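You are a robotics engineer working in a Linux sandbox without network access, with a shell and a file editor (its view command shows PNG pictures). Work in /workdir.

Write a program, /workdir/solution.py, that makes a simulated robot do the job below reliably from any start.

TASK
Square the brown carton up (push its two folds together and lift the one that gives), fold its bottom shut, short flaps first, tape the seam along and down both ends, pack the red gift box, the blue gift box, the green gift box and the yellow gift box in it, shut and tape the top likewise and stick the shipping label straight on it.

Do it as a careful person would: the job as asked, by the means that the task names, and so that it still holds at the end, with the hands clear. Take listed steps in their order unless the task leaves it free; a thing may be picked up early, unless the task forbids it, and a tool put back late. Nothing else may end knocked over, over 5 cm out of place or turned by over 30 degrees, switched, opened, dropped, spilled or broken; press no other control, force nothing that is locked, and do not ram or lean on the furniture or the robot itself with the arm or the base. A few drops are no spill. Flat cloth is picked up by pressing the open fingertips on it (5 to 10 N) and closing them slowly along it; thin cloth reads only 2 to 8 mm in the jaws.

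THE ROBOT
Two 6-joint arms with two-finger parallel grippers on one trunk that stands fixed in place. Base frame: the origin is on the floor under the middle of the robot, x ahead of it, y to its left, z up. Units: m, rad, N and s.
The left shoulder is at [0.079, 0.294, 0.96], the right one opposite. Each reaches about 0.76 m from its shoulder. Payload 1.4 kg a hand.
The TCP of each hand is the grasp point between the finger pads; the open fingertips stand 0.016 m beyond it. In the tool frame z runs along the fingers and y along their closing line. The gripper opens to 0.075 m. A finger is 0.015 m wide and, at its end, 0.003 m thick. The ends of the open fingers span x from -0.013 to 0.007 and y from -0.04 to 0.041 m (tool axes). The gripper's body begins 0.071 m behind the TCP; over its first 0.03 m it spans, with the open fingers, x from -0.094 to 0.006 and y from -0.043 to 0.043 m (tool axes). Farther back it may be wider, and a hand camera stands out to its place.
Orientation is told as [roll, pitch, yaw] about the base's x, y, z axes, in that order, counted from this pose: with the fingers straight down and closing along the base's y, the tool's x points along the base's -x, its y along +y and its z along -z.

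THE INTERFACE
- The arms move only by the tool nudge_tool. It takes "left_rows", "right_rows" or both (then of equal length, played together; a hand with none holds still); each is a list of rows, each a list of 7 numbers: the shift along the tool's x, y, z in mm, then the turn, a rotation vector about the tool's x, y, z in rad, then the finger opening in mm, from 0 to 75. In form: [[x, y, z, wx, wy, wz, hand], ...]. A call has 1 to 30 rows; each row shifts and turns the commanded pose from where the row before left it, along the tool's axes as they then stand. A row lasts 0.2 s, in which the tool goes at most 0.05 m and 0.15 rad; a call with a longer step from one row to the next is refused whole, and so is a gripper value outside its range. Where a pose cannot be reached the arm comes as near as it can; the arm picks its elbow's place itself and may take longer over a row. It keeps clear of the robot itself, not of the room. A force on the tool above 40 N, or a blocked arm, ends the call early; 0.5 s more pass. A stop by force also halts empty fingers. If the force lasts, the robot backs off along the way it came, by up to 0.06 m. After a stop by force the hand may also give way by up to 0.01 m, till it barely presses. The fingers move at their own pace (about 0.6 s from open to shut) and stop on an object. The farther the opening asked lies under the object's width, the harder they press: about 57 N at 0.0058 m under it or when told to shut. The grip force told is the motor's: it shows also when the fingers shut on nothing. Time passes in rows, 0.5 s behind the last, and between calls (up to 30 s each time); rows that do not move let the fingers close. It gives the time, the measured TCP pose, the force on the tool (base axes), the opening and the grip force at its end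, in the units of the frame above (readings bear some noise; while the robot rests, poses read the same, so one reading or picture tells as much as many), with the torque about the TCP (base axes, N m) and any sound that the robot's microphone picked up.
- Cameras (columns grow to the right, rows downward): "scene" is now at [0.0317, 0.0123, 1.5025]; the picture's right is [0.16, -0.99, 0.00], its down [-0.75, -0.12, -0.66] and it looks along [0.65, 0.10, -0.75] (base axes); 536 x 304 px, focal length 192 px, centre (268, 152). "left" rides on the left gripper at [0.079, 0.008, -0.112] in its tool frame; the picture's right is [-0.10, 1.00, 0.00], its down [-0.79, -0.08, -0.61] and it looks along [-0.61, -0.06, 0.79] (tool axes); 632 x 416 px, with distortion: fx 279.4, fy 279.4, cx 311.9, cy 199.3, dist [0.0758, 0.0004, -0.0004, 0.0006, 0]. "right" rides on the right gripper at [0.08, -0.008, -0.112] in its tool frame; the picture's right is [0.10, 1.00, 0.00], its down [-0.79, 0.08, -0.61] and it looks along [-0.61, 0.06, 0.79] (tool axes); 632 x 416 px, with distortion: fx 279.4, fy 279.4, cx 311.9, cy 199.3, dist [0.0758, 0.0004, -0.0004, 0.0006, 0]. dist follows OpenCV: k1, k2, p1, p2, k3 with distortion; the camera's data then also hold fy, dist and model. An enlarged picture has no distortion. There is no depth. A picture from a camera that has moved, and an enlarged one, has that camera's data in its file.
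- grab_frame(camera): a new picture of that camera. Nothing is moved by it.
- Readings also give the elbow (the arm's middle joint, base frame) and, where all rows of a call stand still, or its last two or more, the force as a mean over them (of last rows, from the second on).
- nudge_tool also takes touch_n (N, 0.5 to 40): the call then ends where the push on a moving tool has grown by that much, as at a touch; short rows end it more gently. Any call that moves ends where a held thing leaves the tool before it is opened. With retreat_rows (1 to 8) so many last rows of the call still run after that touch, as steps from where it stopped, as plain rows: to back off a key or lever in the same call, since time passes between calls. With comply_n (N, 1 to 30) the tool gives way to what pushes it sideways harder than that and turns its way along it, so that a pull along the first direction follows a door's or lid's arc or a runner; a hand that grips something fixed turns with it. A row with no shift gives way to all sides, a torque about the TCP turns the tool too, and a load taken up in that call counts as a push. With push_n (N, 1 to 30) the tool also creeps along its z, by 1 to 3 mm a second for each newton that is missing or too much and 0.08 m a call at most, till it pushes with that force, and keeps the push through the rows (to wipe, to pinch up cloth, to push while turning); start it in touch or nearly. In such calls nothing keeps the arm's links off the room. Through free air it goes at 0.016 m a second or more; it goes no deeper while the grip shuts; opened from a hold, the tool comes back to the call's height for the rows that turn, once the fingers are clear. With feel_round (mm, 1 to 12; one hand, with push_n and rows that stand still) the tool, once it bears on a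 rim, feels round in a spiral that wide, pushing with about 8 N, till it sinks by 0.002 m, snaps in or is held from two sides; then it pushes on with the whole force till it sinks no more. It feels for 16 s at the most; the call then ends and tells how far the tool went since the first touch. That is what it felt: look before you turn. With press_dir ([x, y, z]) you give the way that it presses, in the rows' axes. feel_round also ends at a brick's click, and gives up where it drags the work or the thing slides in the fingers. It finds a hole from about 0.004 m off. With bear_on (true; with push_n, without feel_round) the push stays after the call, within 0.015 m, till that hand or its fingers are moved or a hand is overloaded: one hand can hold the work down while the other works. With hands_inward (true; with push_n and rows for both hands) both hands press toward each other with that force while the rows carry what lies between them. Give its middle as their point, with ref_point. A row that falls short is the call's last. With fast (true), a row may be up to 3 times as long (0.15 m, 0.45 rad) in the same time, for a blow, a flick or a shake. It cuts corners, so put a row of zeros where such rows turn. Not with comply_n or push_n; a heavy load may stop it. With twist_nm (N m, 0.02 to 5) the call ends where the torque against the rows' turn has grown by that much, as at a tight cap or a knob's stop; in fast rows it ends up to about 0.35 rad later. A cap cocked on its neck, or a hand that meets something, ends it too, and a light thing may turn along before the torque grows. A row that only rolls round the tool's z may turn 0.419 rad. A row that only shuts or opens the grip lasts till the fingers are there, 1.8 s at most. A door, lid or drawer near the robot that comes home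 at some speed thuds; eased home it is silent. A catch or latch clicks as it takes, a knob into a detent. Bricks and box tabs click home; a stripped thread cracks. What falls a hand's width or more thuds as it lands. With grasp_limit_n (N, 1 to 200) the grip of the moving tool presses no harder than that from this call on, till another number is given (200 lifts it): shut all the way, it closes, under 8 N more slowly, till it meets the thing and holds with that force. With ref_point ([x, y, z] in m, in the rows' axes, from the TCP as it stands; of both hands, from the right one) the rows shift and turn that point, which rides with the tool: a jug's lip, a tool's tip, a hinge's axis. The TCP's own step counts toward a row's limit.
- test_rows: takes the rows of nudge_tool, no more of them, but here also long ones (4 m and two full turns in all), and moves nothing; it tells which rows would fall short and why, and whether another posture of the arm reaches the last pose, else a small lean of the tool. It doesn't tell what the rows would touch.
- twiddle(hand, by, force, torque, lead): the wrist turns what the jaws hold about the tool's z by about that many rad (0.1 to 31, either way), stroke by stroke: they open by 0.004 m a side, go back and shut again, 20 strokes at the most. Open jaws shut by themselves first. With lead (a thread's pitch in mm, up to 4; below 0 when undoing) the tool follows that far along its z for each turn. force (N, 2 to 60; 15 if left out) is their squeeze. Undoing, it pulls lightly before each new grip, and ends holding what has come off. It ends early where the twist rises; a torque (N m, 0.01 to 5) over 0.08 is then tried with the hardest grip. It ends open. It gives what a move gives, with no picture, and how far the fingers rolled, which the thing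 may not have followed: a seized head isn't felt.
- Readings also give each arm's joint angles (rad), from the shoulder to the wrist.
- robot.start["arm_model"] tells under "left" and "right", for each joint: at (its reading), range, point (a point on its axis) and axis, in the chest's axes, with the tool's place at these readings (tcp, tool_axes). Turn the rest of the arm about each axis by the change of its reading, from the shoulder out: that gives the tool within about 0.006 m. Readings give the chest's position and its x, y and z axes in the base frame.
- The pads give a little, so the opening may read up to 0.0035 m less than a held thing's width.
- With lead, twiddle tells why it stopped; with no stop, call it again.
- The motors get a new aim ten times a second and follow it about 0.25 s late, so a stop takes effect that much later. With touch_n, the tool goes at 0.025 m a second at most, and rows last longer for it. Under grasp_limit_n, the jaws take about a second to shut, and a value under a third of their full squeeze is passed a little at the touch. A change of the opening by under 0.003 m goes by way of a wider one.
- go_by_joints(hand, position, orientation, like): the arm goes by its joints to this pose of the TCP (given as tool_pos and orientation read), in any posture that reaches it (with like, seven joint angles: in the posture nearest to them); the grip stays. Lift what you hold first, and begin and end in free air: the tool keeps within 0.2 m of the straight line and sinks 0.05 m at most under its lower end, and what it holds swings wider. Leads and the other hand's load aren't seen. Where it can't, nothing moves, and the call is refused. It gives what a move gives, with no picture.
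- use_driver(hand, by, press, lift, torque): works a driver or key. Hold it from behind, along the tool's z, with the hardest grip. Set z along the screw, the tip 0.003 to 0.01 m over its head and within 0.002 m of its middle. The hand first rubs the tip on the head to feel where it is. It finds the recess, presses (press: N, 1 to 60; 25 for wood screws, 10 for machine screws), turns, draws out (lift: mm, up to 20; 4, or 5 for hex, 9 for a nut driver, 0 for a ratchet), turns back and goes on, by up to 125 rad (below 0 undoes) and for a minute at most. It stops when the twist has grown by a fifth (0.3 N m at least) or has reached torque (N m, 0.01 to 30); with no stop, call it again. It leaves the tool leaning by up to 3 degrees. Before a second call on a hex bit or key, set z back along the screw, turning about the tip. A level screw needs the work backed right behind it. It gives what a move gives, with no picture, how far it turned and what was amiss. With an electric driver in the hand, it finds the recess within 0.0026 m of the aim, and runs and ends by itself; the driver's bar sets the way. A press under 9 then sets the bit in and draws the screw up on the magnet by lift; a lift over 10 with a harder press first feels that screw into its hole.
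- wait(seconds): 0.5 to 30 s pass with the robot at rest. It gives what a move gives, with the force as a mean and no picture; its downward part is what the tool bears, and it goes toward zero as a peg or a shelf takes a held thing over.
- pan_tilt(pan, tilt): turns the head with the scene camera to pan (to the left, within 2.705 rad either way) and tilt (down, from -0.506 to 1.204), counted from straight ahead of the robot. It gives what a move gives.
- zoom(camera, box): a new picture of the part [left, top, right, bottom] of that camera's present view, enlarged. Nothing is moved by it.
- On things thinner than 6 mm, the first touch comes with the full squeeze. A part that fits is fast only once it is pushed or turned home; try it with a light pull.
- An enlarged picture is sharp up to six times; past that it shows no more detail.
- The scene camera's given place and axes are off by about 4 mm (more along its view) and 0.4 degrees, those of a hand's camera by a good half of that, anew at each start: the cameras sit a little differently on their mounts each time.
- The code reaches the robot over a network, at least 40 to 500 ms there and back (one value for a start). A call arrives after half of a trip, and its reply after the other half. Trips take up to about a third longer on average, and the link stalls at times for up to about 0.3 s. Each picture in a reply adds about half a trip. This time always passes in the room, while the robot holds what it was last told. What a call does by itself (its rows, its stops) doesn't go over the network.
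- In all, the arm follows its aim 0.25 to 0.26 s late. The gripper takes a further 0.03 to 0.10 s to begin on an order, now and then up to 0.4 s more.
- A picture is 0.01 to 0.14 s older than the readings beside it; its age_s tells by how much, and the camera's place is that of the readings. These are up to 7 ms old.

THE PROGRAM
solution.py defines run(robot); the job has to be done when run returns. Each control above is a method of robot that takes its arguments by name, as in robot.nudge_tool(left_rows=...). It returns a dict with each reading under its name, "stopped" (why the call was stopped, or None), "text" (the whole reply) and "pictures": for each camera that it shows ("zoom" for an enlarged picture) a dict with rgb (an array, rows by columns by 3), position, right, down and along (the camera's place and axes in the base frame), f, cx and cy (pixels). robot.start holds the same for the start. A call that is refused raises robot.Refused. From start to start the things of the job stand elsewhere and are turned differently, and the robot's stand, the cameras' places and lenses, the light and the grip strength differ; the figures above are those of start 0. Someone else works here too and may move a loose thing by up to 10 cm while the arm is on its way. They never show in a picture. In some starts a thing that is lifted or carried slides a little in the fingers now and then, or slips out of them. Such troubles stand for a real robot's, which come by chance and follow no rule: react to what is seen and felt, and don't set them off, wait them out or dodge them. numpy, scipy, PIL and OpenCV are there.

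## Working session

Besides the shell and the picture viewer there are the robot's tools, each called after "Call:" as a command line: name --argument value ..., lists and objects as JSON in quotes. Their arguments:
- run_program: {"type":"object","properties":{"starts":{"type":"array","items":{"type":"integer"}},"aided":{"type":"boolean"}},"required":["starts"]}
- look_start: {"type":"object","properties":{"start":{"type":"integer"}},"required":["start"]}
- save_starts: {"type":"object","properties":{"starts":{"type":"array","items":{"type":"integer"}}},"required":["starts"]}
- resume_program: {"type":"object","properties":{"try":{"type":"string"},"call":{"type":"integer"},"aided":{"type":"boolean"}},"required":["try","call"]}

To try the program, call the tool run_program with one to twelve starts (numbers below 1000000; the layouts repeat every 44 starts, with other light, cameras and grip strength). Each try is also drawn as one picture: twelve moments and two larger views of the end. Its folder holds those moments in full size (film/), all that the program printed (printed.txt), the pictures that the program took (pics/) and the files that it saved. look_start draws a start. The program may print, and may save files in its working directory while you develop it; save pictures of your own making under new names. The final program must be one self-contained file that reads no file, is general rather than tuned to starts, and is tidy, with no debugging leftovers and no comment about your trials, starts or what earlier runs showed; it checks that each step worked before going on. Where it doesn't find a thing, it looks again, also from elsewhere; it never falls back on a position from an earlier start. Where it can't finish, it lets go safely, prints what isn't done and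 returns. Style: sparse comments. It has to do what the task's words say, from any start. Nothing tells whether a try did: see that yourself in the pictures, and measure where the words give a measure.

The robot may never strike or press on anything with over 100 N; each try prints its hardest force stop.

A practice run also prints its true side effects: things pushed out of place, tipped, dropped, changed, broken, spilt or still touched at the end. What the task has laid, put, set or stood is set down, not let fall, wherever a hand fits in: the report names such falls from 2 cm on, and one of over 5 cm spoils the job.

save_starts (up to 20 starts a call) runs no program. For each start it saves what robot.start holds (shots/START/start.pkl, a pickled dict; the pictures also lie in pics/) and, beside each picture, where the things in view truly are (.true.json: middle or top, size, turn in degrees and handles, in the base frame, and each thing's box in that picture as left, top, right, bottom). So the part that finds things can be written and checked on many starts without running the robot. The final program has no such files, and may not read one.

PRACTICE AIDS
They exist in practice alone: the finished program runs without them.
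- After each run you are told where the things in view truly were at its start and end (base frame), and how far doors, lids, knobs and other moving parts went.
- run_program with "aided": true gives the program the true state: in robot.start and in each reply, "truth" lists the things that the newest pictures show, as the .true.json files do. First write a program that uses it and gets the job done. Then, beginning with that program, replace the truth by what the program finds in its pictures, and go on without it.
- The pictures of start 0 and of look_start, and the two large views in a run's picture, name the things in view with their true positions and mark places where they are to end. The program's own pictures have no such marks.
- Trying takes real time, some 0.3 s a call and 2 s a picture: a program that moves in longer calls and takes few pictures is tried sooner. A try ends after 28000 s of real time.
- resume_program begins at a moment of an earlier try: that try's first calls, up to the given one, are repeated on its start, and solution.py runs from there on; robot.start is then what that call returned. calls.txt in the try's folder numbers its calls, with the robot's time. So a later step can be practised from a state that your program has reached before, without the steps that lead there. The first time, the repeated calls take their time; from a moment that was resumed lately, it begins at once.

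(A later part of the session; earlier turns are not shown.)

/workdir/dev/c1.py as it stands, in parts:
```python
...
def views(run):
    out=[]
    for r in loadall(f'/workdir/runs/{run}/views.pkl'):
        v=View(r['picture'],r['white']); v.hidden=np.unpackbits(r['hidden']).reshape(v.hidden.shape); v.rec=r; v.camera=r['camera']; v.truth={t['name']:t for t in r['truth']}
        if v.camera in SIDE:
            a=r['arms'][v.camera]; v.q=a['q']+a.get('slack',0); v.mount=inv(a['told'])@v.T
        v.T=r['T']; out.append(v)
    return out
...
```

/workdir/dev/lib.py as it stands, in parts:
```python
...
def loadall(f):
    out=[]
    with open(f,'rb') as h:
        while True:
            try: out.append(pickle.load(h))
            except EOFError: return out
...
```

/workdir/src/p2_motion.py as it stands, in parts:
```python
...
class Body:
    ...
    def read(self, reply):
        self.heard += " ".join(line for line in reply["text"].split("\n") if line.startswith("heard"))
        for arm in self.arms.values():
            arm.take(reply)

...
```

```bash
cd /workdir; cat src/p7_fold.py src/p8z_label.py; cat dev/debug.py dev/x7.py
```

```text
# ---------------------------------------------------------------- folding

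LYING, BOTTOM_UP, UPRIGHT = TABLE + vec(0.0785, 0.121, 0.0475)
LONG_FLAP = {"left": 1, "right": 3}
EDGE_HOLD = {"left": -0.03, "right": 0.082}
FLAP_PITCH = {"left": -4, "right": -22}


class Folder(Packer):
    def bring_flat(self):
        for _ in range(9):
            self.park()
            flat = self.find_flat()
            if apart(flat, self.place)[0] < 0.012 and apart(flat, self.place)[1] < 4:
                return
            shift, twist = (self.place - flat)[:2, 3], np.clip(-yaw_of(flat), -45, 45)

            def hand(side, s, up=0.0):
                frame = level(*(flat[:2, 3] + s * shift), TABLE + 0.011 + up, twist * (s ** 1.5 - 0.5))
                spot = apply(frame, 0.095 * SIDE[side] * Y)
                return self.arms[side].eased(resting(spot, rot(X, -20 * SIDE[side]) @ rot(Y, np.interp(spot[0], (0.33, 0.55), (0, -35))) @ DOWN))

            self.hop(TABLE + 0.15, **both(lambda side: hand(side, 0, 0.025)), jaw=0)
            self.move(**both(lambda side: hand(side, 0)), speed=0.04, push=both(lambda side: -2 * Z))
            self.rub(3, **both(lambda side: [hand(side, s) for s in np.linspace(0, 1, 3 + int(norm(shift) / 0.03 + abs(twist) / 15))[1:]]), speed=0.04)
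            self.move(**both(lambda side: hand(side, 1, 0.03)), speed=0.06)
            self.flat = slid(flat, (*shift, twist))
        raise Trouble("the flat carton does not slide to the work place")

    def raise_fold(self, force):
        """The left hand stands against one fold; the right pushes the other toward it and lifts it."""
        F, R = self.flat, self.flat[:3, :3]
        stop = lambda y, z: F @ tip([0, y, z], rot(X, -35) @ DOWN)
        lifter = lambda y, z: F @ tip([0, y, z], rot(X, 30) @ DOWN)
        felt = lambda: [apply(inv(F), arm.end) for arm in (self.left, self.right)]

        def lift(angles, speed):
            pushes = np.interp(angles, (7, 20, 40, 60, 80), (force, 0.74 * force, 9, 4, 0))
            self.move(left=self.left.goal, right=[lifter(fold + 0.148 * (1 - cos(a)), 0.001 + 0.135 * sin(a)) for a in angles], speed=speed,
                      push={"left": [R @ vec(0, -0.7 * f * cos(a), -12) for f, a in zip(pushes, angles)],
                            "right": [R @ rot(X, -a) @ vec(0, f, 1.5) for f, a in zip(pushes, angles)]})
            return norm(self.right.miss) < 0.035

        self.hop(TABLE + 0.15, left=stop(0.203, 0.025), right=lifter(-0.207, 0.025), jaw={"left": 0, "right": 11}, exact=True)
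        self.move(left=stop(0.203, 0), right=lifter(-0.207, 0.002), speed=0.03, push=both(lambda side: -2 * Z), rest=1)
        (_, _, left_z), (_, _, right_z) = felt()
        self.move(left=[stop(0.2, left_z + 0.003), stop(0.186, left_z + 0.002)], right=[lifter(y, right_z) for y in (-0.203, -0.194)],
                  speed=0.02, push={"left": [0 * Y, R @ -Y], "right": [0 * Y, R @ Y]}, rest=1)
        self.move(left=stop(felt()[0][1], left_z), push={"left": R @ vec(0, -2, -12)})
        self.move(left=self.left.goal, right=[lifter(-0.194, right_z)] * 5, rest=2,
                  push={"left": R @ vec(0, -4, -12), "right": [R @ vec(0, f, -1) for f in range(3, 8)]})
        fold = felt()[1][1]
        self.move(left=self.left.goal, right=[lifter(fold, right_z)] * 6,
                  push={"left": [R @ vec(0, -0.7 * f, -12) for f in np.linspace(9, force, 6)], "right": [R @ vec(0, f, -1) for f in np.linspace(9, force, 6)]})
        return norm(self.right.miss) < 0.025 and lift((7, 12, 20), 0.025) and lift((30, 40, 50, 60), 0.04) and lift((70, 80, 90), 0.05)

    def overbend(self):
        """Leans the walls over the other way, so that they spring back to square."""
        F, pivot = self.flat, vec(0, -0.037, 0.003)
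        wall = lambda a, off=0.003: F @ tip(pivot + rot(X, -a) @ vec(0, -0.135, -off), rot(X, 30) @ DOWN)
        top = lambda a, up=0.0: F @ tip(pivot + vec(0, 0.06, 0.004 + up) + rot(X, -a) @ vec(0, -0.147, 0), rot(X, -35) @ DOWN)
        way_round = ((0.2, 0.025), (0.215, 0.06), (0.28, 0.11), (0.28, 0.19))
        self.move(left=[self.left.eased(F @ tip([0, y, z], rot(X, -35) @ DOWN), 0.03) for y, z in way_round])
        self.move(left=top(118, 0.045), right=[wall(a) for a in (100, 110, 116)])
        self.move(left=[top(118), top(125)], speed=0.04)
        self.move(right=F @ tip([0, -0.14, 0.14], rot(X, 30) @ DOWN))
        self.move(left=[top(135), top(142)], speed=0.04, rest=20)
        self.move(left=[top(a) for a in (135, 125, 115, 105)] + [top(105, 0.04)], speed=0.06)

    def square(self):
        for force in (21, 24, 26, 19, 26):
            self.bring_flat()
            self.clear_gifts()
            if self.raise_fold(force):
                self.overbend()
                self.box = self.flat @ pose([0, 0.07, LYING - TABLE], axes(-X, Y))
                self.park()
                self.find_box()
                return
            self.move(**both(lambda side: shifted(self.arms[side].goal, vec(0, 0.01 * SIDE[side], 0.05))), speed=0.06)
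        raise Trouble("the carton does not open")

    def roll(self, axis, yaw):
        """Holds the carton by two walls, tips it forward by a quarter turn and sets it down with this axis at the given yaw."""
        B = self.box
        across = B[:3, axis] * np.sign(B[1, axis])
        start = level(*B[:3, 3], deg(np.arctan2(across[1], across[0])) - 90)
        corners = apply(inv(start), np.concatenate(self.carton()))
        end = level(*self.stand(), 0, yaw - 90)

        def frame(angle, up):
            T = blend(start, end, angle / 90) @ pose(R=rot(Y, angle))
            return shifted(T, (TABLE + up - apply(T, corners)[:, 2].min()) * Z)

        def hand(side, style, angle, up=0.0, out=0.003):
            (lean, swing), s = style, SIDE[side]
            d = rot(Y, -swing - max(0, angle - sweep)) @ -Z
            return frame(angle, up) @ tip(s * (HALF[axis] + BOARD + out) * Y, axes(sin(lean) * d - cos(lean) * s * Y, d))

        def hands(angles, **where):
            return both(lambda s: [hand(s, styles[s][1], a, **where) for a in angles])

        def carry(angles, up, force, **options):
            self.move(**hands(angles, up=up), push=both(lambda s: [-force * SIDE[s] * frame(a, 0)[:3, 1] for a in angles]), **options)

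        def ease(side, style):
            poses = [hand(side, style, a) for a in (30, 60, sweep)] + [hand(side, style, a, out=o) for a in (0, 90) for o in (0, 0.03)]
            return min(0.2, self.arms[side].margin(*poses)) - (style[0] - 35) / 400, style

        # Where the wrists cannot turn all the way, the carton turns the rest between the fingertips as it is set down.
        for sweep in (90, 84, 78, 72, 66):
            styles = both(lambda s: max(ease(s, style) for style in itertools.product((35, 42, 50, 58), range(30, 76, 5))))
            if min(styles.values())[0] > 0.05:
                break
        clear = lambda angle, up: both(lambda s: [self.arms[s].eased(T, 0.06) for u in up for T in hands([angle], up=u, out=0.04)[s]])
        self.swing(**clear(0, (0.09, 0) if self.left.goal[2, 3] > 1 else (0,)), jaw=55)
        self.move(**hands([0]), speed=0.04)
        carry([0], 0, 12, rest=2)
        carry(np.linspace(0, sweep, 10), 0.018, 12, speed=0.08, spin=22)
        carry([sweep], 0, 8, speed=0.03)
        carry([90], -0.004, 4, speed=0.03, rest=2)
        self.move(**hands([90]), rest=1)
        self.move(**clear(90, (0,)), speed=0.05)
        self.box = frame(90, 0) @ inv(start) @ B
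        self.box[:3, :3] = end[:3, :3] @ np.round(end[:3, :3].T @ self.box[:3, :3])
        self.find_box()

    def stand(self):
        return np.minimum(self.place[:2, 3] + [0, 0.05], [1, 0.04])

    def turn_bottom_up(self):
        self.roll(0, 90)

    def turn_over(self):
        self.roll(1, 95)
        self.roll(1, 105)
        self.box, self.upper, self.lower = self.box @ pose(R=rot(Y, 180)), OPEN, SHUT
        self.park()
        self.find_box()

    def turn_box(self, goal):
        """Turns and slides the carton by a long flap. As that yields sideways, it is drawn along itself where possible."""
        for least in (1, 1.5, 2, 2):
            start = self.box
            if np.max(np.divide(apart(start, goal), (0.012, 4))) < least:
                return
            hinge = pose([0, HALF[1] + BOARD / 2, HINGE[1]], rot(X, self.upper[LONG_FLAP["left"]]))
            hold, above = (hinge @ tip([0, 0, FLAP + up], rot(Y, -38) @ DOWN) for up in (-0.024, 0.03))
            ways = np.array([start[:3, 0], goal[:3, 0]])
            first, last = ways * np.linalg.lstsq(ways.T, (goal - start)[:3, 3:], rcond=0.3)[0]
            path = [blend(shifted(start, first), shifted(goal, -last), s) for s in np.linspace(0, 1, 9)] + [goal]
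            self.hop((start @ above)[2, 3], right=start @ above, jaw=45, exact=True)
            self.confirm_box()
            self.move(right=start @ hold, speed=0.05, exact=True)
            self.grip("right", 0)
            self.move(right=[T @ hold for T in path], speed=0.06, spin=20, exact=True)
            self.box = goal
            self.grip("right", 45)
            self.move(right=goal @ above)
            self.park()
            self.find_box()

    def turn_across(self):
        self.turn_box(level(np.clip(self.front + 0.06, 0.38, 0.41), 0.055, self.box[2, 3], 90))

    def turn_along(self):
        self.turn_box(level(0.4, -0.01, BOTTOM_UP, 17) if self.box[2, 3] > LYING else level(0.41, 0, UPRIGHT, 21))

    def crease_short_flaps(self, most):
        self.park()
        self.find_box()
        B = slid(self.box, (0, 0, -90))

        def hands(angles, off=0.006):
            return both(lambda s: [self.arms[s].eased(B @ tip(
                vec(0, SIDE[s] * 0.1118, HINGE[0]) + rot(X, SIDE[s] * a) @ vec(0, SIDE[s] * off, 0.055),
                axes(rot(X, -SIDE[s] * np.interp(a, (0, 60, 135), (50, 40, 20))) @ -Z, SIDE[s] * Y)), 0.03) for a in angles])

        self.swing(**hands([0], 0.06), jaw=0)
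        self.confirm_box()
        self.move(**hands([0], 0.02), speed=0.08)
        self.move(**hands([0, 15, 30, 45]), speed=0.04)
        self.move(**hands(np.linspace(60, most, 7)), speed=0.05, rest=40)
        self.move(**hands([125, 100, 75, 55]), speed=0.08)
        self.move(**both(lambda s: self.arms[s].eased(shifted(self.arms[s].goal, vec(0, 0.08 * SIDE[s], 0.06)))))
        self.upper = np.maximum(self.upper, (78, -90, 78, -90))
        self.park()
        self.find_box()

    def on_flap(self, side, inward, up, tilt=45, along=0.0):
        s = SIDE[side]
        return self.arms[side].eased(self.box @ tip([along, s * (0.0767 - inward), HINGE[1] + up], rot(X, -s * tilt) @ rot(Y, FLAP_PITCH[side]) @ DOWN))

    def beside_flap(self, side):
        return self.on_flap(side, -0.04, 0.1, 60, EDGE_HOLD[side])

    def on_edge(self, side, angle, up=0.0):
        return self.on_flap(side, FLAP * sin(angle) + 0.014, FLAP * cos(angle) + up, 60, EDGE_HOLD[side])

    def fold_long_flap(self, side, end, rest=0):
        """Leads a long flap over by pressing on its edge, which also keeps the carton from sliding."""
        def push(angle):
            down = min(9.0, 4 / max(sin(angle), 0.01))
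            return self.box[:3, :3] @ vec(0, -SIDE[side] * (4 - down * sin(angle)) / cos(angle), -down)

        arm, start = self.arms[side], self.upper[LONG_FLAP[side]]
        if not arm.push.any():
            self.move(**{side: self.on_edge(side, start, 0.018)})
            self.move(**{side: self.on_edge(side, start)}, speed=0.03, push={side: push(start) * Z})
        angles = np.linspace(start, end, 2 + int(abs(end - start) / 10))[1:]
        self.move(**{side: [self.on_edge(side, a) for a in angles]}, speed=0.03, push={side: [push(a) for a in angles]}, rest=rest)
        if not -0.02 < arm.miss[2] < 0.017:
            raise Trouble("a long flap does not fold")
        self.bend(side, end)

    def bend(self, side, angle):
        self.upper = np.where(np.arange(4) == LONG_FLAP[side], angle, self.upper)

    def crease_long_flap(self, side):
        self.fold_long_flap(side, 87, rest=20)
        self.move(**{side: [self.on_edge(side, 65), self.on_edge(side, 45, 0.015)]}, speed=0.08)
        self.bend(side, 48)

    def start_long_flap(self):
        """The left fingers lie across both short flaps and keep them down until the right long flap is over them."""
        R = rot(Z, np.clip(23 - yaw_of(self.box), 0, 10)) @ rot(Y, -38) @ rot(Z, 180) @ DOWN
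        bar = lambda y, up: self.box @ tip([0.056, y, HINGE[0] - 0.012 + up], R)
        self.swing(left=bar(0.02, 0.115), right=self.beside_flap("right"), jaw=0, exact=True)
        self.confirm_box()
        self.move(left=[bar(0.02, 0.035), bar(0.032, 0)], speed=0.04, exact=True)
        self.fold_long_flap("right", 42)
        self.move(left=[bar(0.026, 0.035), bar(0.026, 0.115)], speed=0.06)
        self.swing(left=[self.on_flap("left", -0.04, 0.11, 10), self.beside_flap("left")])

    def straddle(self, up):
        return self.left.eased(self.box @ resting([-0.005, 0, HINGE[1] + 0.002 + up], rot(Z, -45) @ rot(Y, -50) @ DOWN))

    def hold_shut(self):
        """Presses both long flaps down with the open left fingers, which stay there."""
        self.swing(left=self.straddle(0.07), jaw=75)
        self.move(left=self.straddle(0), speed=0.04, push={"left": -10 * Z}, rest=2)

    def fold_long_flaps(self):
        if self.upper[LONG_FLAP["right"]] < 35:
            self.start_long_flap()
        else:
            self.swing(**both(self.beside_flap), jaw=0)
        self.crease_long_flap("right")
        self.move(right=self.on_flap("right", 0.04, 0.06, along=0.055), speed=0.08)
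        self.move(right=[self.on_flap("right", *at, along=0.055) for at in ((0.037, 0.03), (0.043, 0.005))], speed=0.04, push={"right": [-2 * Z, -7 * Z]})
        self.upper = np.maximum(self.upper, (90, -90, 90, 90))
        self.find_box(hands_free=False)
        self.crease_long_flap("left")
        self.hold_shut()
        self.swing(right=[self.on_flap("right", 0, 0.06), self.on_flap("right", -0.1, 0.06)])
        self.upper = SHUT
        self.park("right")
        if not self.find_box(hands_free=False) or abs(self.left.miss[2]) > 0.012:
            raise Trouble("the flaps do not lie flat")


# ---------------------------------------------------------------- the label

def pinch(T, tilt, back=0.0, up=0.0):
    return T @ tip(PINCH + [-back, 0, up], rot(Y, tilt) @ axes(X, -Y))


class Labeller(Taper):
    def room_at_label(self, tilt, blocks):
        return min(room(arm_balls("right", pinch(self.label, tilt, back, 0.008), 40), blocks) for back in (0, 0.04))

    def push_aside(self, distance):
        pusher = lambda y, up=0.0: self.box @ tip([0, y - HALF[1] - 0.008, up], rot(X, 30) @ DOWN)
        self.hop(TABLE + 0.15, right=[pusher(-0.02, 0.07), pusher(-0.02)], jaw=0)
        self.move(right=pusher(distance), speed=0.03, push={"right": 3 * self.box[:3, 1]})
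        self.move(right=pusher(distance - 0.02, 0.02), speed=0.05)
        self.box = self.box @ pose(distance * Y)
        self.park()
        self.find_box()

    def take_label(self):
        def ease(tilt):
            margin = self.right.margin(pinch(T, tilt), pinch(T, tilt, 0.04))
            return min(self.room_at_label(tilt, [*self.carton(), *apply(self.gun, GUN_BLOCKS)]) - 0.012, margin / 10 - 0.01, 0)

        self.find_label()
        for _ in range(2):
            if (free := self.room_at_label(18, self.carton())) < 0.008:
                self.push_aside(0.03 - free)
        T = self.label
        tilt = max((18, 22, 14, 26, 30), key=ease)
        self.hop(TABLE + 0.21, right=pinch(T, tilt, 0.04, 0.01), jaw=40, exact=True, grasp_limit_n=200)
        self.move(right=pinch(T, tilt, 0, 0.005), speed=0.03, exact=True)
        self.settle("right", tolerance=0.004)
        self.grip("right", 0)
        self.move(right=[pinch(T, tilt, 0.03, 0.02), pinch(T, tilt + 2, 0.05, 0.09)], speed=0.03)

    def label_place(self):
        return self.box @ pose([0, -0.027, HINGE[1] + BOARD / 2])

    def dab(self, x, y, up=0.0):
        return self.label_place() @ resting([x, y, up], rot(X, -35) @ axes(-Z, Y))

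    def bring_label(self):
        """Brings the label over the carton. Gives the place to aim at, which makes up for how it sits in the fingers."""
        for _ in range(4):
            if not self.label_out:
                self.park()
                self.find_box()
                self.take_label()
                self.label_out = True
            self.hop(TABLE + 0.2, right=pinch(self.label_place(), 22, -0.015, 0.085), speed=0.12, exact=True)
            self.confirm_box()
            meant = level(*self.right.end, yaw_of(self.box)) @ pose(-PINCH)
            seen = held_label_in(self.eyes.zoom(meant[:3, 3] - 0.03 * Z, 0.09), meant)
            if seen is not None:
                return self.label_place() @ inv(seen) @ meant
            self.label_out = False
        raise Trouble("the label does not come off its feeder")

    def lay_label(self):
        T = self.bring_label()
        self.move(right=[pinch(T, 22, -0.015, up) for up in (0.08, 0.052)], speed=0.03)
        self.move(right=[pinch(T, 27, -0.007, 0.033), pinch(T, 32, -0.003, 0.016)], speed=0.02, exact=True)
        self.hop(TABLE + 0.2, left=self.dab(0.028, 0, 0.02), jaw=35)
        self.move(left=self.dab(0.028, 0), speed=0.03, push={"left": -5 * Z}, rest=2)
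        self.grip("right", 12)
        self.label_out = False
        self.move(right=pinch(T, 32, 0.03, 0.02), speed=0.015)
        self.move(right=pinch(T, 40, 0.04, 0.08))
        self.park("right")
        self.move(left=self.dab(0.028, 0, 0.015), speed=0.04)

    def press_label(self):
        self.hop(TABLE + 0.115, left=self.dab(0.028, 0, 0.015), jaw=35)
        for x, y in itertools.product((0.028, -0.028), (0, -0.026, 0.026)):
            self.move(left=[self.dab(x, y, up) for up in (0.015, 0, 0, 0.015)], speed=0.04, push={"left": [0 * Z, -5 * Z, -7 * Z, 0 * Z]})
        self.park("left")
        self.find_box()
        place = self.label_place()
        seen = label_in(self.eyes.zoom(place[:3, 3], 0.1), place[2, 3])
        if seen is None or np.max(np.divide(apart(seen, place), (0.03, 6))) > 1:
            raise Trouble("the label does not lie straight on the carton")


# ================================================================ development only
import pickle, os, inspect, copy, time as _time
np.set_printoptions(precision=4, suppress=True, linewidth=170)
def note(*a):
    with open('notes.txt', 'a') as f: print(*a, file=f)
def dump(name, o):
    with open(name, 'ab') as f: pickle.dump(o, f)
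def fm(v, k=1000): return '(' + ' '.join(f'{x * k:.0f}' for x in v) + ')'
def caller():
    skip = {'hop', 'rub', 'carry', 'lift', 'send', 'move', 'swing', 'settle', 'grip', 'caller', 'call', '_send', '_view', 'look', 'zoom', 'view', '<lambda>', '<dictcomp>', 'both'}
    f = inspect.currentframe()
    while f.f_code.co_name in skip: f = f.f_back
    return f'{f.f_code.co_name}:{f.f_lineno}'
def true_box(truth):
    T = {t['name'].replace('brown carton', '').strip(): t for t in truth}
    W = dict(left=vec(-.1118, 0, 0), right=vec(.1118, 0, 0), front=vec(0, .0767, 0), back=vec(0, -.0767, 0))
    P, Q = [], []
    for n, w in W.items():
        k = '' if n == 'front' else n + ' wall'
        if k in T: P.append(w); Q.append(T[k]['centre'])
        for e, s in (('top', 1), ('bottom', -1)):
            if f'{n} {e} flap' in T: P.append(w + s * Z * (.042 if w[0] else .0455)); Q.append(T[f'{n} {e} flap']['pivot'])
    if len(P) < 3: return None
    P, Q = np.array(P), np.array(Q)
    if np.linalg.svd(P - P.mean(0))[1][1] < .01: return None
    R = Rotation.align_vectors(Q - Q.mean(0), P - P.mean(0))[0].as_matrix()
    return pose(Q.mean(0) - R @ P.mean(0), R)
def brief(truth):
    B = true_box(truth); T = {t['name'].replace('brown carton ', ''): t for t in truth}
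    o = '' if B is None else f'B{fm(B[:3, 3])} y{wrap(yaw_of(B) - 30, 180) + 30 if abs(B[2, 0]) < .7 else wrap(deg(np.arctan2(B[1, 2], B[0, 2])), 180):.0f} t{deg(np.arccos(np.clip(B[2, 2], -1, 1))):.0f}'
    w = [T[k]['now'] for k in ('left wall', 'right wall') if k in T]
    if w: o += f' w{w[0]:.0f}'
    for e in ('bottom', 'top'):
        a = [T.get(f'{n} {e} flap') for n in ('left', 'right', 'front', 'back')]
        if any(t and abs(t['now']) > 2 for t in a): o += f' {e[0]}[' + ' '.join(f"{t['now']:.0f}" if t else '-' for t in a) + ']'
    return o
class Spy:
    def __init__(s, robot):
        s._r = robot; s.start = robot.start; s.Refused = robot.Refused; s.last = robot.start; s.calls = 0; s.time = robot.start.get('time', 0)
    def __getattr__(s, n):
        def call(**k):
            r = getattr(s._r, n)(**k); s.calls += 1; s.last = r; s.time = r.get('time', s.time)
            for l in r['text'].split('\n') if n in ('nudge_tool', 'wait') else ():
                if l and not l.startswith(('time', 'left_', 'right_', 'chest', 'head', 'left joints allow', 'right joints allow', 'stops so far', 'heard')): note('   >', l[:200])
            return r
        return call
    truth = property(lambda s: {t['name']: t for t in s.last.get('truth', [])})
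SPY = None
def spy(robot):
    global SPY
    SPY = Spy(robot); return SPY
class _P(pickle.Pickler):
    def persistent_id(s, o):
        if o is SPY: return 'SPY'
        if isinstance(o, type) and globals().get(o.__name__) is o and o.__name__ != 'Rotation': return o.__name__
class _U(pickle.Unpickler):
    def persistent_load(s, n): return globals()[n]
def save_state(job, k):
    r = SPY.wait(seconds=0.5)
    with open(f"state_{r['time']:.2f}_{r['left_tool_pos'][0]:.3f}.pkl", 'wb') as f: _P(f).dump((k, SPY.calls, job))
def load_state(start):
    import glob
    f = sorted(glob.glob(f"/workdir/runs/*/state_*.pkl"), key=lambda f: (round(abs(float(f[:-4].split('_')[-2]) - start['time']) + 50 * abs(float(f[:-4].split('_')[-1]) - start['left_tool_pos'][0]), 2), -os.path.getmtime(f)))[0]
    k, SPY.calls, job = _U(open(f, 'rb')).load(); note('resumed', f, start['time'])
    return k, job
def run(robot, upto=99):
    robot = spy(robot)
    first, job = load_state(robot.start) if robot.start['time'] > 1 else (0, Job(robot))
    first = FIRST or first
    for k, (name, step) in list(enumerate(job.steps()))[first:UPTO]:
        if k > first: save_state(job, k)
        note(f'== {k} {name} @{SPY.calls} {SPY.time:.0f}s')
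        def noted():
            try: step()
            except Exception as e:
                import traceback
                note('FAILED', name, repr(e), ' '.join(f'{f.name}:{f.lineno}' for f in traceback.extract_tb(e.__traceback__)[1:])); job.eyes.zoom(vec(.43, 0, .8), .25); raise
        if not job.attempt(name, noted, TRIES): job.attempt("let go", job.withdraw, 1); print('GAVE UP at', k); return
    if UPTO > first: save_state(job, min(UPTO, len(job.steps())))
    note(f'== end @{SPY.calls} {SPY.time:.0f}s'); after(job)
TRIES = 3
UPTO, FIRST = 99, 0
def after(job): pass
def _patch():
    send, view = Body.send, Eyes.view
    def _send(self, rows, **o):
        ok = send(self, rows, **o); out = []
        for s in rows:
            a = self.arms[s]
            out.append(f"{s[0]}{fm(a.end)} e{fm(a.end - apply(a.goal, a.push_at))} F{fm(a.force, 1)} w{a.width:.0f}")
        t = SPY.last.get('truth', []); c = caller()
        if self.right.weight > 3 and 'right' in rows and 'roller' in c:
            G = inv(self.seam()) @ self.right.at @ inv(self.hold); g, s = true_gun(t), true_seam(t)
            out = [f"{fm(apply(G, ROLLER))} p{deg(np.arctan2(-G[2, 0], -G[0, 0])):.0f} d{fm(self.drag, 10)} T" + (fm(apply(inv(s) @ g, ROLLER)) if g is not None and s is not None else '')]
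        if c.startswith('stow') and (B := true_box(t)) is not None:
            F = level(*B[:2, 3], .763, wrap(yaw_of(B) + 90, 180) - 90)
            out += [k['name'][0] + fm(apply(inv(F), k['centre'])) + f"t{k['tilt']}" for k in t if k['name'].endswith('gift box') and not k['name'].startswith('goal') and norm((k['centre'] - B[:3, 3])[:2]) < .13]
        h = [l[7:] for l in SPY.last['text'].split('\n') if l.startswith('heard')]
        note(f' #{SPY.calls} {c}', ' '.join(out), brief(t), *h)
        dump('moves.pkl', dict(call=SPY.calls, time=SPY.time, by=caller(), arms={s: dict(a.__dict__) for s, a in self.arms.items()}, truth=SPY.last.get('truth', []), rows=rows))
        return ok
    def _view(self, picture, camera):
        v = view(self, picture, camera)
        dump('views.pkl', dict(call=SPY.calls, by=caller(), camera=camera, picture=picture, white=self.white[camera], T=v.T, hidden=np.packbits(v.hidden), arms={s: dict(a.__dict__) for s, a in self.body.arms.items()}, truth=SPY.last.get('truth', [])))
        return v
    Body.send, Eyes.view = _send, _view
_patch()
def after(job): job.eyes.look('left')
_fb=Bench.find_box
def fb(s,*a,**k):
    ok=_fb(s,*a,**k); T=true_box(SPY.last.get('truth',[]))
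    note('   box',ok,fm(s.box[:3,3]),f'{yaw_of(s.box):.0f} c{s.corner:.0f}',fm(s.upper,1) if ok else '','|',brief(SPY.last.get('truth',[]))); return ok
Bench.find_box=fb
_f=Bench.find
def ff(s,name,*a,**k):
    T=_f(s,name,*a,**k)
    if isinstance(T,np.ndarray): note('   found',name,fm(T[:3,3]),f'{yaw_of(T):.0f}')
    return T
Bench.find=ff
def true_gun(truth):
    g={t['name']:t for t in truth}.get('red tape gun')
    if g:
        c=np.array(g['centre']); z=vec(sin(g['yaw'])*sin(g['tilt']),-cos(g['yaw'])*sin(g['tilt']),cos(g['tilt']))
        d=c-g['handles'][0]; up=deg(np.arcsin(d[2]/norm(d)))-10.8*sin(g['tilt']); x=vec(cos(g['yaw'])*cos(up),sin(g['yaw'])*cos(up),sin(up))
        side=unit(np.cross(x,Z)); k=np.clip(cos(g['tilt'])/cos(up),-1,1)
        return pose(c,axes(side*np.sqrt(1-k*k)+np.cross(side,x)*k,x))
def true_seam(truth):
    B=true_box(truth)
    return None if B is None else level(*B[:2,3],B[2,3]+.04725,wrap(yaw_of(B)-30,180)+210)
_sg=Taper.see_gun
def sg(s):
    _sg(s); s.eyes.look('right'); note('   hold',fm(apply(s.hold,FINGERTIP)),f'{deg(np.arctan2(s.hold[0,2],-s.hold[2,2])):.0f}')
Taper.see_gun=sg
_pl=Labeller.press_label
def pl(job):
    try: _pl(job)
    finally:
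        job.eyes.look(); l=SPY.truth.get('shipping label'); S=true_seam(SPY.last.get('truth',[]))
        if l and S is not None: note('  ## label',fm(apply(inv(S),l['centre'])),'yaw',round(wrap(l['yaw']+90-yaw_of(S),180)),l['tilt'],l['foot_top_z'])
Labeller.press_label=pl
def after(job): pass
```

```bash
cd /workdir; cat dev/n.sh dev/s.sh dev/c18.py dev/c17.py dev/st.py; ls runs | tail -30
```

```text
# n.sh from-pattern [to-pattern] [run]
cd /workdir; R=$(ls -d runs/${3:-*}* | tail -1); sed -n "/${1:-.}/,/${2:-NEVER}/p" $R/notes.txt | grep -v "${X:-NEVER}" | sed 's/ t\[[-0-9 ]*\]\($\| [a-z]\)/&/; s/t180 //; s/run_roller/run/; s/fly_roller/fly/' | cut -c1-${W:-170}
# summary of a multi-start run
cd /workdir; for d in $(ls -d runs/$1_* | sort -V); do echo "$(basename $d): $(grep '^==' $d/notes.txt | tail -1)"; grep -E "FAILED|## label|   > (stopped|.* out of reach)" $d/notes.txt | cut -c1-${W:-210} | sed 's/^/     /'; done
# c18.py cols w run:call[:camera] ... : montage of saved views (first view at or after the call)
exec(open('/workdir/dev/lib.py').read())
from PIL import Image
ims=[]; C={}; w=int(sys.argv[2])
for a in sys.argv[3:]:
    run,s,c,*k=a.split(':'); run=f'{run}_start{s}'
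    if run not in C: C={run:loadall(f'runs/{run}/views.pkl')}
    r=next(r for r in C[run] if r['call']>=int(c) and (not k or r['camera']==k[0] or r['by'].startswith(k[0])))
    im=cv2.resize(r['picture']['rgb'],(w,int(w*.6)),interpolation=cv2.INTER_AREA); cv2.putText(im,f"s{s} #{r['call']} {r['by']}",(3,14),0,.45,(255,255,0),1); ims.append(im)
Image.fromarray(stack(ims,int(sys.argv[1]))).save('/tmp/a.png')
exec(open('/workdir/dev/st.py').read())
from PIL import Image
src=open('/workdir/dev/debug.py').read(); exec(src[src.index('def true_box'):src.index('def brief')])
ims=[]
for a in sys.argv[2:]:
    run,step=f'{sys.argv[1]}_start'+a.split(':')[0],a.split(':')[1]
    c=int([l for l in open(f'runs/{run}/notes.txt') if l.startswith(f'== {step} ')][0].split('@')[1].split()[0])
    r=[r for r in loadall(f'runs/{run}/views.pkl') if r['call']<=c and r['by'].startswith('find_box')][-1]
    v=View(r['picture'],r['white']); v.T=r['T']; B=state(run,22 if step=='end' else int(step)).box
    y,z=np.meshgrid(np.arange(.09,-.09,-.0005),np.arange(.06,-.06,-.0005))
    px=v.project(apply(B,np.stack([0*y-.1135,y,z],-1))); im=np.clip(np.stack([sample(v.rgb[...,k],px) for k in range(3)],-1)*1.5,0,255).astype(np.uint8)
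    for k in range(10): cv2.line(im,(0,int(215-20*k)),(25,int(215-20*k)),(255,255,0),1)
    cv2.putText(im,a,(30,20),0,.6,(255,255,255),2); ims.append(im)
Image.fromarray(stack(ims,4)).save('/tmp/a.png')
exec(open('/workdir/dev/c1.py').read())
import glob
class _U(pickle.Unpickler):
    def persistent_load(s,n): return globals().get(n)
def state(run,step):
    for f in glob.glob(f'/workdir/runs/{run}/state_*.pkl'):
        k,c,j=_U(open(f,'rb')).load()
        if k==step: return j
040_start1
041_start1
042_start1
043_start1
044_start1
045_start1
046_start1
047_start0
047_start11
047_start13
047_start16
047_start18
047_start2
047_start3
047_start5
048_start0
049_start11
050_start11
051_start0
051_start11
051_start13
051_start16
051_start17
051_start18
051_start2
051_start3
051_start4
051_start5
051_start7
051_start8
```

```bash
cd /workdir; W=150 bash dev/n.sh "== 18" "GAVE" 051_start4 | grep -v "found\|park" | head -90; ls runs/051_start4 | head -40; cat runs/051_start4/*.txt | grep -i -m10 "tape" 
```

```text
== 18 tape the top @452 1031s
 #454 take_gun:1423 r(406 -577 833) e(3 -3 4) F(1 -1 0) w60 B(405 1 787) y21 t0 w88 b[90 - 90 -] t[90 90 88 90]
 #458 take_gun:1423 r(405 -577 832) e(2 -3 3) F(1 0 0) w60 B(405 1 787) y21 t0 w88 b[90 - 90 -] t[90 90 88 90]
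 #460 take_gun:1431 r(402 -574 794) e(-1 -0 0) F(-0 0 0) w60 B(405 1 787) y21 t0 w88 b[90 - 90 -] t[90 90 88 90]
 #461 take_gun:1432 r(401 -573 750) e(-2 0 1) F(0 0 1) w60 B(405 1 787) y21 t0 w88 b[90 - 90 -] t[90 90 88 90]
 #462 take_gun:1433 r(406 -578 753) e(2 -4 4) F(0 -0 1) w60 B(405 1 787) y21 t0 w88 b[90 - 90 -] t[90 90 88 90]
 #463 take_gun:1433 r(401 -574 749) e(-2 -0 0) F(-2 2 1) w60 B(405 1 787) y21 t0 w88 b[90 - 90 -] t[90 90 88 90]
 #464 take_gun:1434 r(401 -574 749) e(-2 -0 0) F(-1 2 1) w22 B(405 1 787) y21 t0 w88 b[90 - 90 -] t[90 90 88 90]
 #465 take_gun:1438 r(577 -635 866) e(-1 -2 -3) F(0 -0 -5) w22 B(405 1 787) y21 t0 w88 b[90 - 90 -] t[90 90 88 90]
 #467 tape_seam:1578 r(548 49 873) e(-1 -6 -9) F(1 -1 -4) w22 B(405 1 787) y21 t0 w88 b[90 - 90 -] t[90 90 88 90]
   hold (-39 -18 -24) 21
 #470 fly:1528 (-144 6 -26) p73 d(0 0) T(-146 11 -34) B(405 1 787) y21 t0 w88 b[90 - 90 -] t[90 90 88 90]
 #471 bear_down:1531 l(405 8 840) e(0 8 -3) F(-0 1 11) w74 B(405 1 787) y21 t0 w88 b[90 - 90 -] t[90 90 87 90]
 #472 run:1514 (-120 3 -45) p78 d(0 0) T(-125 10 -54) B(405 1 787) y21 t0 w88 b[90 - 90 -] t[90 90 87 90] rip
 #473 run:1514 (-118 3 -42) p77 d(3 -1) T(-124 10 -51) B(405 1 787) y21 t0 w88 b[90 - 90 -] t[90 90 87 90]
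 #474 run:1514 (-118 3 -35) p77 d(6 -2) T(-126 5 -43) B(405 1 787) y21 t0 w88 b[90 - 90 -] t[90 90 87 90] snap, rip
FAILED tape the top Trouble('the tape has parted early') tape_seam:1580 tape_far_end:1538 need_tape:1524
 #476 fly:1528 (-129 4 81) p47 d(0 0) T(-135 9 74) B(405 1 787) y21 t0 w88 b[90 - 90 -] t[90 90 87 90] snap
 #477 withdraw:1706 l(417 7 850) e(11 -3 11) F(-1 1 5) w74 B(405 1 787) y21 t0 w88 b[- - 90 90] t[89 89 75 82]
 #478 withdraw:1709 l(388 23 889) e(3 4 1) F(2 -0 -1) w74 B(405 1 787) y21 t0 w88 b[90 - 90 -] t[88 88 51 53]
 #480 put_gun_back:1455 r(550 -450 994) e(-3 -1 -6) F(-4 2 -6) w22 B(406 1 787) y21 t0 w88 b[90 - - 90] t[88 - - 53]
 #481 put_gun_back:1456 r(575 -627 859) e(-5 -2 -10) F(-2 2 -5) w22 
 #482 put_gun_back:1458 r(576 -624 781) e(-4 1 -3) F(-1 -0 -4) w22 
 #483 put_gun_back:1459 r(582 -629 778) e(2 -4 9) F(-1 -0 0) w22 
 #484 put_gun_back:1461 r(407 -572 749) e(1 -4 4) F(-2 -0 5) w22 
 #485 put_gun_back:1462 r(406 -570 746) e(0 -2 1) F(-1 2 10) w60 
 #486 put_gun_back:1463 r(405 -569 825) e(-0 -1 0) F(0 1 -2) w60 
   box True (409 2 788) 21 c92 (90 90 90 90) | 
 #490 hold_shut:1374 l(401 5 906) e(-4 5 -7) F(-2 2 -0) w74 B(405 1 787) y21 t0 w88 b[90 - 90 90] t[88 88 51 53]
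 #491 hold_shut:1375 l(399 9 841) e(-6 9 -1) F(-4 4 15) w73 B(411 -5 787) y22 t0 w88 b[90 - 90 90] t[90 89 84 59]
 #493 take_gun:1423 r(408 -570 828) e(-1 2 -1) F(1 -1 1) w60 B(410 -5 787) y22 t0 w88 b[90 - 90 -] t[90 89 85 59]
 #497 take_gun:1423 r(409 -569 830) e(-1 3 1) F(1 -1 0) w60 B(411 -5 787) y23 t0 w88 b[90 - 90 -] t[90 89 86 60]
 #499 take_gun:1431 r(410 -571 795) e(0 1 1) F(-1 1 0) w60 B(411 -5 787) y23 t0 w88 b[90 - 90 -] t[90 89 86 60]
 #500 take_gun:1432 r(409 -570 749) e(-1 2 0) F(0 -0 0) w60 B(411 -5 787) y23 t0 w88 b[90 - 90 -] t[90 89 86 60]
 #501 take_gun:1433 r(409 -571 749) e(-0 1 0) F(1 1 0) w60 B(411 -5 787) y23 t0 w88 b[90 - 90 -] t[90 89 86 60]
 #502 take_gun:1434 r(409 -571 749) e(-0 1 0) F(-1 -1 -0) w22 B(411 -5 787) y23 t0 w88 b[90 - 90 -] t[90 89 86 60]
 #503 take_gun:1438 r(585 -630 864) e(0 -0 -5) F(0 -0 -6) w22 B(411 -5 787) y22 t0 w88 b[90 - 90 -] t[90 89 87 60]
 #505 tape_seam:1578 r(549 50 875) e(-1 -4 -8) F(-0 0 -6) w22 B(411 -5 787) y22 t0 w88 b[90 - 90 -] t[90 89 87 61]
   hold (-40 -18 -23) 20
 #508 fly:1528 (-137 2 -39) p73 d(0 0) T(-137 5 -45) B(411 -5 787) y22 t0 w88 b[90 - 90 -] t[90 90 88 61]
 #509 bear_down:1531 l(399 12 838) e(-5 12 -5) F(-7 4 16) w74 B(411 -5 787) y22 t0 w88 b[90 - 90 -] t[90 90 90 62]
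 #510 run:1514 (-120 -0 -48) p76 d(0 0) T(-127 5 -53) B(411 -5 787) y22 t0 w88 b[90 - 90 -] t[90 90 90 62] rip
 #511 run:1514 (-119 -2 -38) p75 d(4 0) T(-125 2 -44) B(411 -6 787) y23 t0 w88 b[90 - 90 -] t[90 90 90 62] rip, snap, rip
FAILED tape the top Trouble('the tape has parted early') tape_seam:1580 tape_far_end:1538 need_tape:1524
 #513 fly:1528 (-131 1 82) p46 d(0 0) T(-135 3 79) B(411 -6 787) y23 t0 w88 b[90 - 90 -] t[90 90 90 62] snap
 #514 withdraw:1706 l(399 10 839) e(-0 -3 1) F(-3 3 7) w74 B(411 -6 787) y23 t0 w88 b[90 - 90 -] t[90 90 90 62]
 #515 withdraw:1709 l(382 22 888) e(3 1 1) F(2 0 -1) w74 B(411 -6 787) y23 t0 w88 b[90 - 90 -] t[88 88 49 53]
 #517 put_gun_back:1455 r(551 -447 995) e(-2 2 -5) F(-3 1 -6) w22 B(412 -5 787) y23 t0 w88 b[90 - - 90] t[88 - - 53]
 #518 put_gun_back:1456 r(573 -627 857) e(-8 -2 -12) F(-3 2 -5) w22 
 #519 put_gun_back:1458 r(576 -625 782) e(-4 -0 -2) F(-1 1 -4) w22 
 #520 put_gun_back:1459 r(583 -631 779) e(3 -6 10) F(0 -1 0) w22 
 #521 put_gun_back:1461 r(408 -574 750) e(3 -6 4) F(-2 -2 5) w22 
 #522 put_gun_back:1462 r(406 -576 747) e(1 -8 1) F(-0 -1 7) w60 
 #523 put_gun_back:1463 r(402 -572 824) e(-3 -4 -2) F(1 -0 -1) w60 
   box True (415 -5 788) 22 c92 (90 90 90 90) | 
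 #527 hold_shut:1374 l(406 -2 905) e(-5 4 -7) F(-2 2 -1) w74 B(411 -5 787) y23 t0 w88 b[90 - 90 90] t[88 88 49 53]
 #528 hold_shut:1375 l(412 -4 856) e(2 3 14) F(-8 7 23) w74 B(426 -24 787) y19 t0 w88 b[90 - 90 90] t[88 89 51 69]
 #530 take_gun:1423 r(407 -569 828) e(-1 4 -1) F(0 -1 0) w60 B(426 -24 787) y18 t0 w88 b[90 - 90 -] t[88 89 51 69]
 #534 take_gun:1423 r(408 -571 830) e(-0 2 1) F(0 -0 1) w60 B(427 -25 787) y18 t0 w88 b[90 - 90 -] t[88 89 51 69]
 #536 take_gun:1431 r(408 -572 794) e(0 2 -0) F(-2 1 -0) w60 B(427 -25 787) y18 t0 w88 b[90 - 90 -] t[88 89 51 69]
 #537 take_gun:1432 r(406 -570 747) e(-2 3 -2) F(-0 1 1) w60 B(427 -25 787) y18 t0 w88 b[90 - 90 -] t[88 89 51 69]
 #538 take_gun:1433 r(409 -573 749) e(1 0 -0) F(0 0 -1) w60 B(427 -25 787) y18 t0 w88 b[90 - 90 -] t[88 89 51 69]
 #539 take_gun:1434 r(409 -574 749) e(1 -0 -0) F(0 0 1) w22 B(427 -25 787) y18 t0 w88 b[90 - 90 -] t[88 89 51 69]
 #540 take_gun:1438 r(584 -632 866) e(1 -0 -3) F(0 -0 -6) w22 B(427 -25 787) y18 t0 w88 b[90 - 90 -] t[88 89 51 69]
 #542 tape_seam:1578 r(557 48 877) e(3 -4 -6) F(0 1 -4) w22 B(427 -25 787) y18 t0 w88 b[90 - 90 -] t[88 89 51 69]
   hold (-41 -18 -22) 19
 #545 fly:1528 (-135 1 -41) p73 d(0 0) T(-134 -0 -46) B(428 -25 787) y18 t0 w88 b[90 - 90 -] t[88 89 51 69]
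 #546 bear_down:1531 l(413 -2 854) e(3 4 12) F(-7 5 22) w74 B(428 -25 787) y18 t0 w88 b[90 - 90 -] t[88 89 51 69]
 #547 run:1514 (-120 0 -48) p76 d(0 0) T(-125 -0 -52) B(428 -25 787) y18 t0 w88 b[90 - 90 -] t[88 89 51 69] rip
 #548 run:1514 (-119 -0 -44) p75 d(4 -0) T(-124 0 -49) B(428 -25 787) y18 t0 w88 b[90 - 90 -] t[88 89 51 69]
 #549 run:1514 (-119 -1 -36) p74 d(8 -0) T(-125 -3 -40) B(428 -25 787) y18 t0 w88 b[90 - 90 -] t[88 89 51 69] snap, rip
FAILED tape the top Trouble('the tape has parted early') tape_seam:1580 tape_far_end:1538 need_tape:1524
 #551 fly:1528 (-130 1 82) p47 d(0 0) T(-134 -1 79) B(428 -25 787) y18 t0 w88 b[90 - 90 -] t[88 89 51 69] rip, snap
 #552 withdraw:1706 l(415 -5 858) e(1 -2 3) F(-5 4 8) w74 B(428 -26 787) y18 t0 w88 b[90 - 90 -] t[88 89 51 69]
 #553 withdraw:1709 l(394 7 903) e(2 1 -0) F(1 1 -2) w74 B(428 -26 787) y18 t0 w88 b[90 - 90 -] t[88 89 49 53]
 #555 put_gun_back:1455 r(552 -449 996) e(-2 -0 -4) F(-3 1 -6) w22 B(428 -26 787) y18 t0 w88 b[90 - - 90] t[88 - 49 53]
 #556 put_gun_back:1456 r(577 -629 860) e(-4 -5 -9) F(-3 2 -5) w22 
 #557 put_gun_back:1458 r(578 -627 785) e(-2 -2 1) F(-2 1 -3) w22 
 #558 put_gun_back:1459 r(586 -632 782) e(5 -8 13) F(-0 -0 -0) w22 
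 #559 put_gun_back:1461 r(409 -576 751) e(5 -9 4) F(-1 -0 4) w22 
 #560 put_gun_back:1462 r(407 -574 746) e(3 -7 -0) F(0 -1 4) w60 
 #561 put_gun_back:1463 r(403 -570 828) e(-1 -2 2) F(-0 0 -1) w60 
calls.txt
film
film.png
moves.pkl
notes.txt
pics
printed.txt
solution.py
state_101.10_0.331.pkl
state_1030.60_0.385.pkl
state_222.80_0.334.pkl
state_303.00_0.331.pkl
state_327.40_0.424.pkl
state_363.70_0.333.pkl
state_392.30_0.332.pkl
state_466.40_0.395.pkl
state_601.50_0.335.pkl
state_625.50_0.334.pkl
state_681.30_0.333.pkl
state_709.60_0.333.pkl
state_751.60_0.383.pkl
state_802.20_0.392.pkl
state_843.30_0.382.pkl
state_891.60_0.390.pkl
state_927.70_0.332.pkl
state_955.70_0.332.pkl
views.pkl
   found tape gun (447 -555 769) -8
== 7 tape the bottom @212 466s
   found tape gun (447 -555 769) -8
   found tape gun (447 -555 769) -8
 #227 tape_seam:1578 r(557 27 949) e(-1 -6 -7) F(1 0 -4) w22 B(408 -11 862) y15 t180 w88 b[90 - 89 90]
 #245 tape_top:1551 l(381 5 946) e(3 -1 -0) F(2 -2 0) w75 B(398 -14 861) y17 t180 w88 b[90 90 90 90]
 #246 tape_top:1552 l(420 139 954) e(2 1 -1) F(-3 -0 0) w40 B(398 -14 861) y17 t180 w88 b[90 90 90 90]
 #256 tape_top:1557 l(454 16 930) e(-3 1 -5) F(-4 2 -1) w40 B(398 -14 861) y17 t180 w88 b[90 90 90 90]
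 #257 tape_top:1558 l(453 18 914) e(-3 4 -1) F(-1 2 15) w40 B(399 -17 861) y17 t180 w88 b[90 90 90 90]
 #276 tape_seam:1583 l(459 15 953) e(3 1 -2) F(0 -0 -2) w40 B(399 -15 861) y17 t180 w88 b[90 90 90 90]
```

```bash
cd /workdir; python3 - <<'E'
exec(open('/workdir/dev/lib.py').read())
for r in loadall('runs/051_start4/views.pkl'):
    if r['call']>450: print(r['call'],r['camera'],r['by'],end='; ')
E
```

```text
451 scene find_box:909; 453 scene find:879; 455 right take_gun:1424; 457 scene find:879; 459 right take_gun:1424; 468 scene see_gun:1476; 469 right sg:1877; 475 scene noted:1822; 488 scene find:879; 489 scene find_box:909; 492 scene find:879; 494 right take_gun:1424; 496 scene find:879; 498 right take_gun:1424; 506 scene see_gun:1476; 507 right sg:1877; 512 scene noted:1822; 525 scene find:879; 526 scene find_box:909; 529 scene find:879; 531 right take_gun:1424; 533 scene find:879; 535 right take_gun:1424; 543 scene see_gun:1476; 544 right sg:1877; 550 scene noted:1822; 563 scene find:879; 
```

```bash
cd /workdir; rm -f /tmp/a.png; python3 dev/c18.py 2 640 051:4:469:right 051:4:507:right 051:4:544:right 051:4:512:scene; ls runs/051_start4/film
```

```text
00_0s.png
01_56s.png
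02_89s.png
03_128s.png
04_211s.png
05_292s.png
06_461s.png
07_600s.png
08_740s.png
09_921s.png
10_1078s.png
11_1294s.png
```

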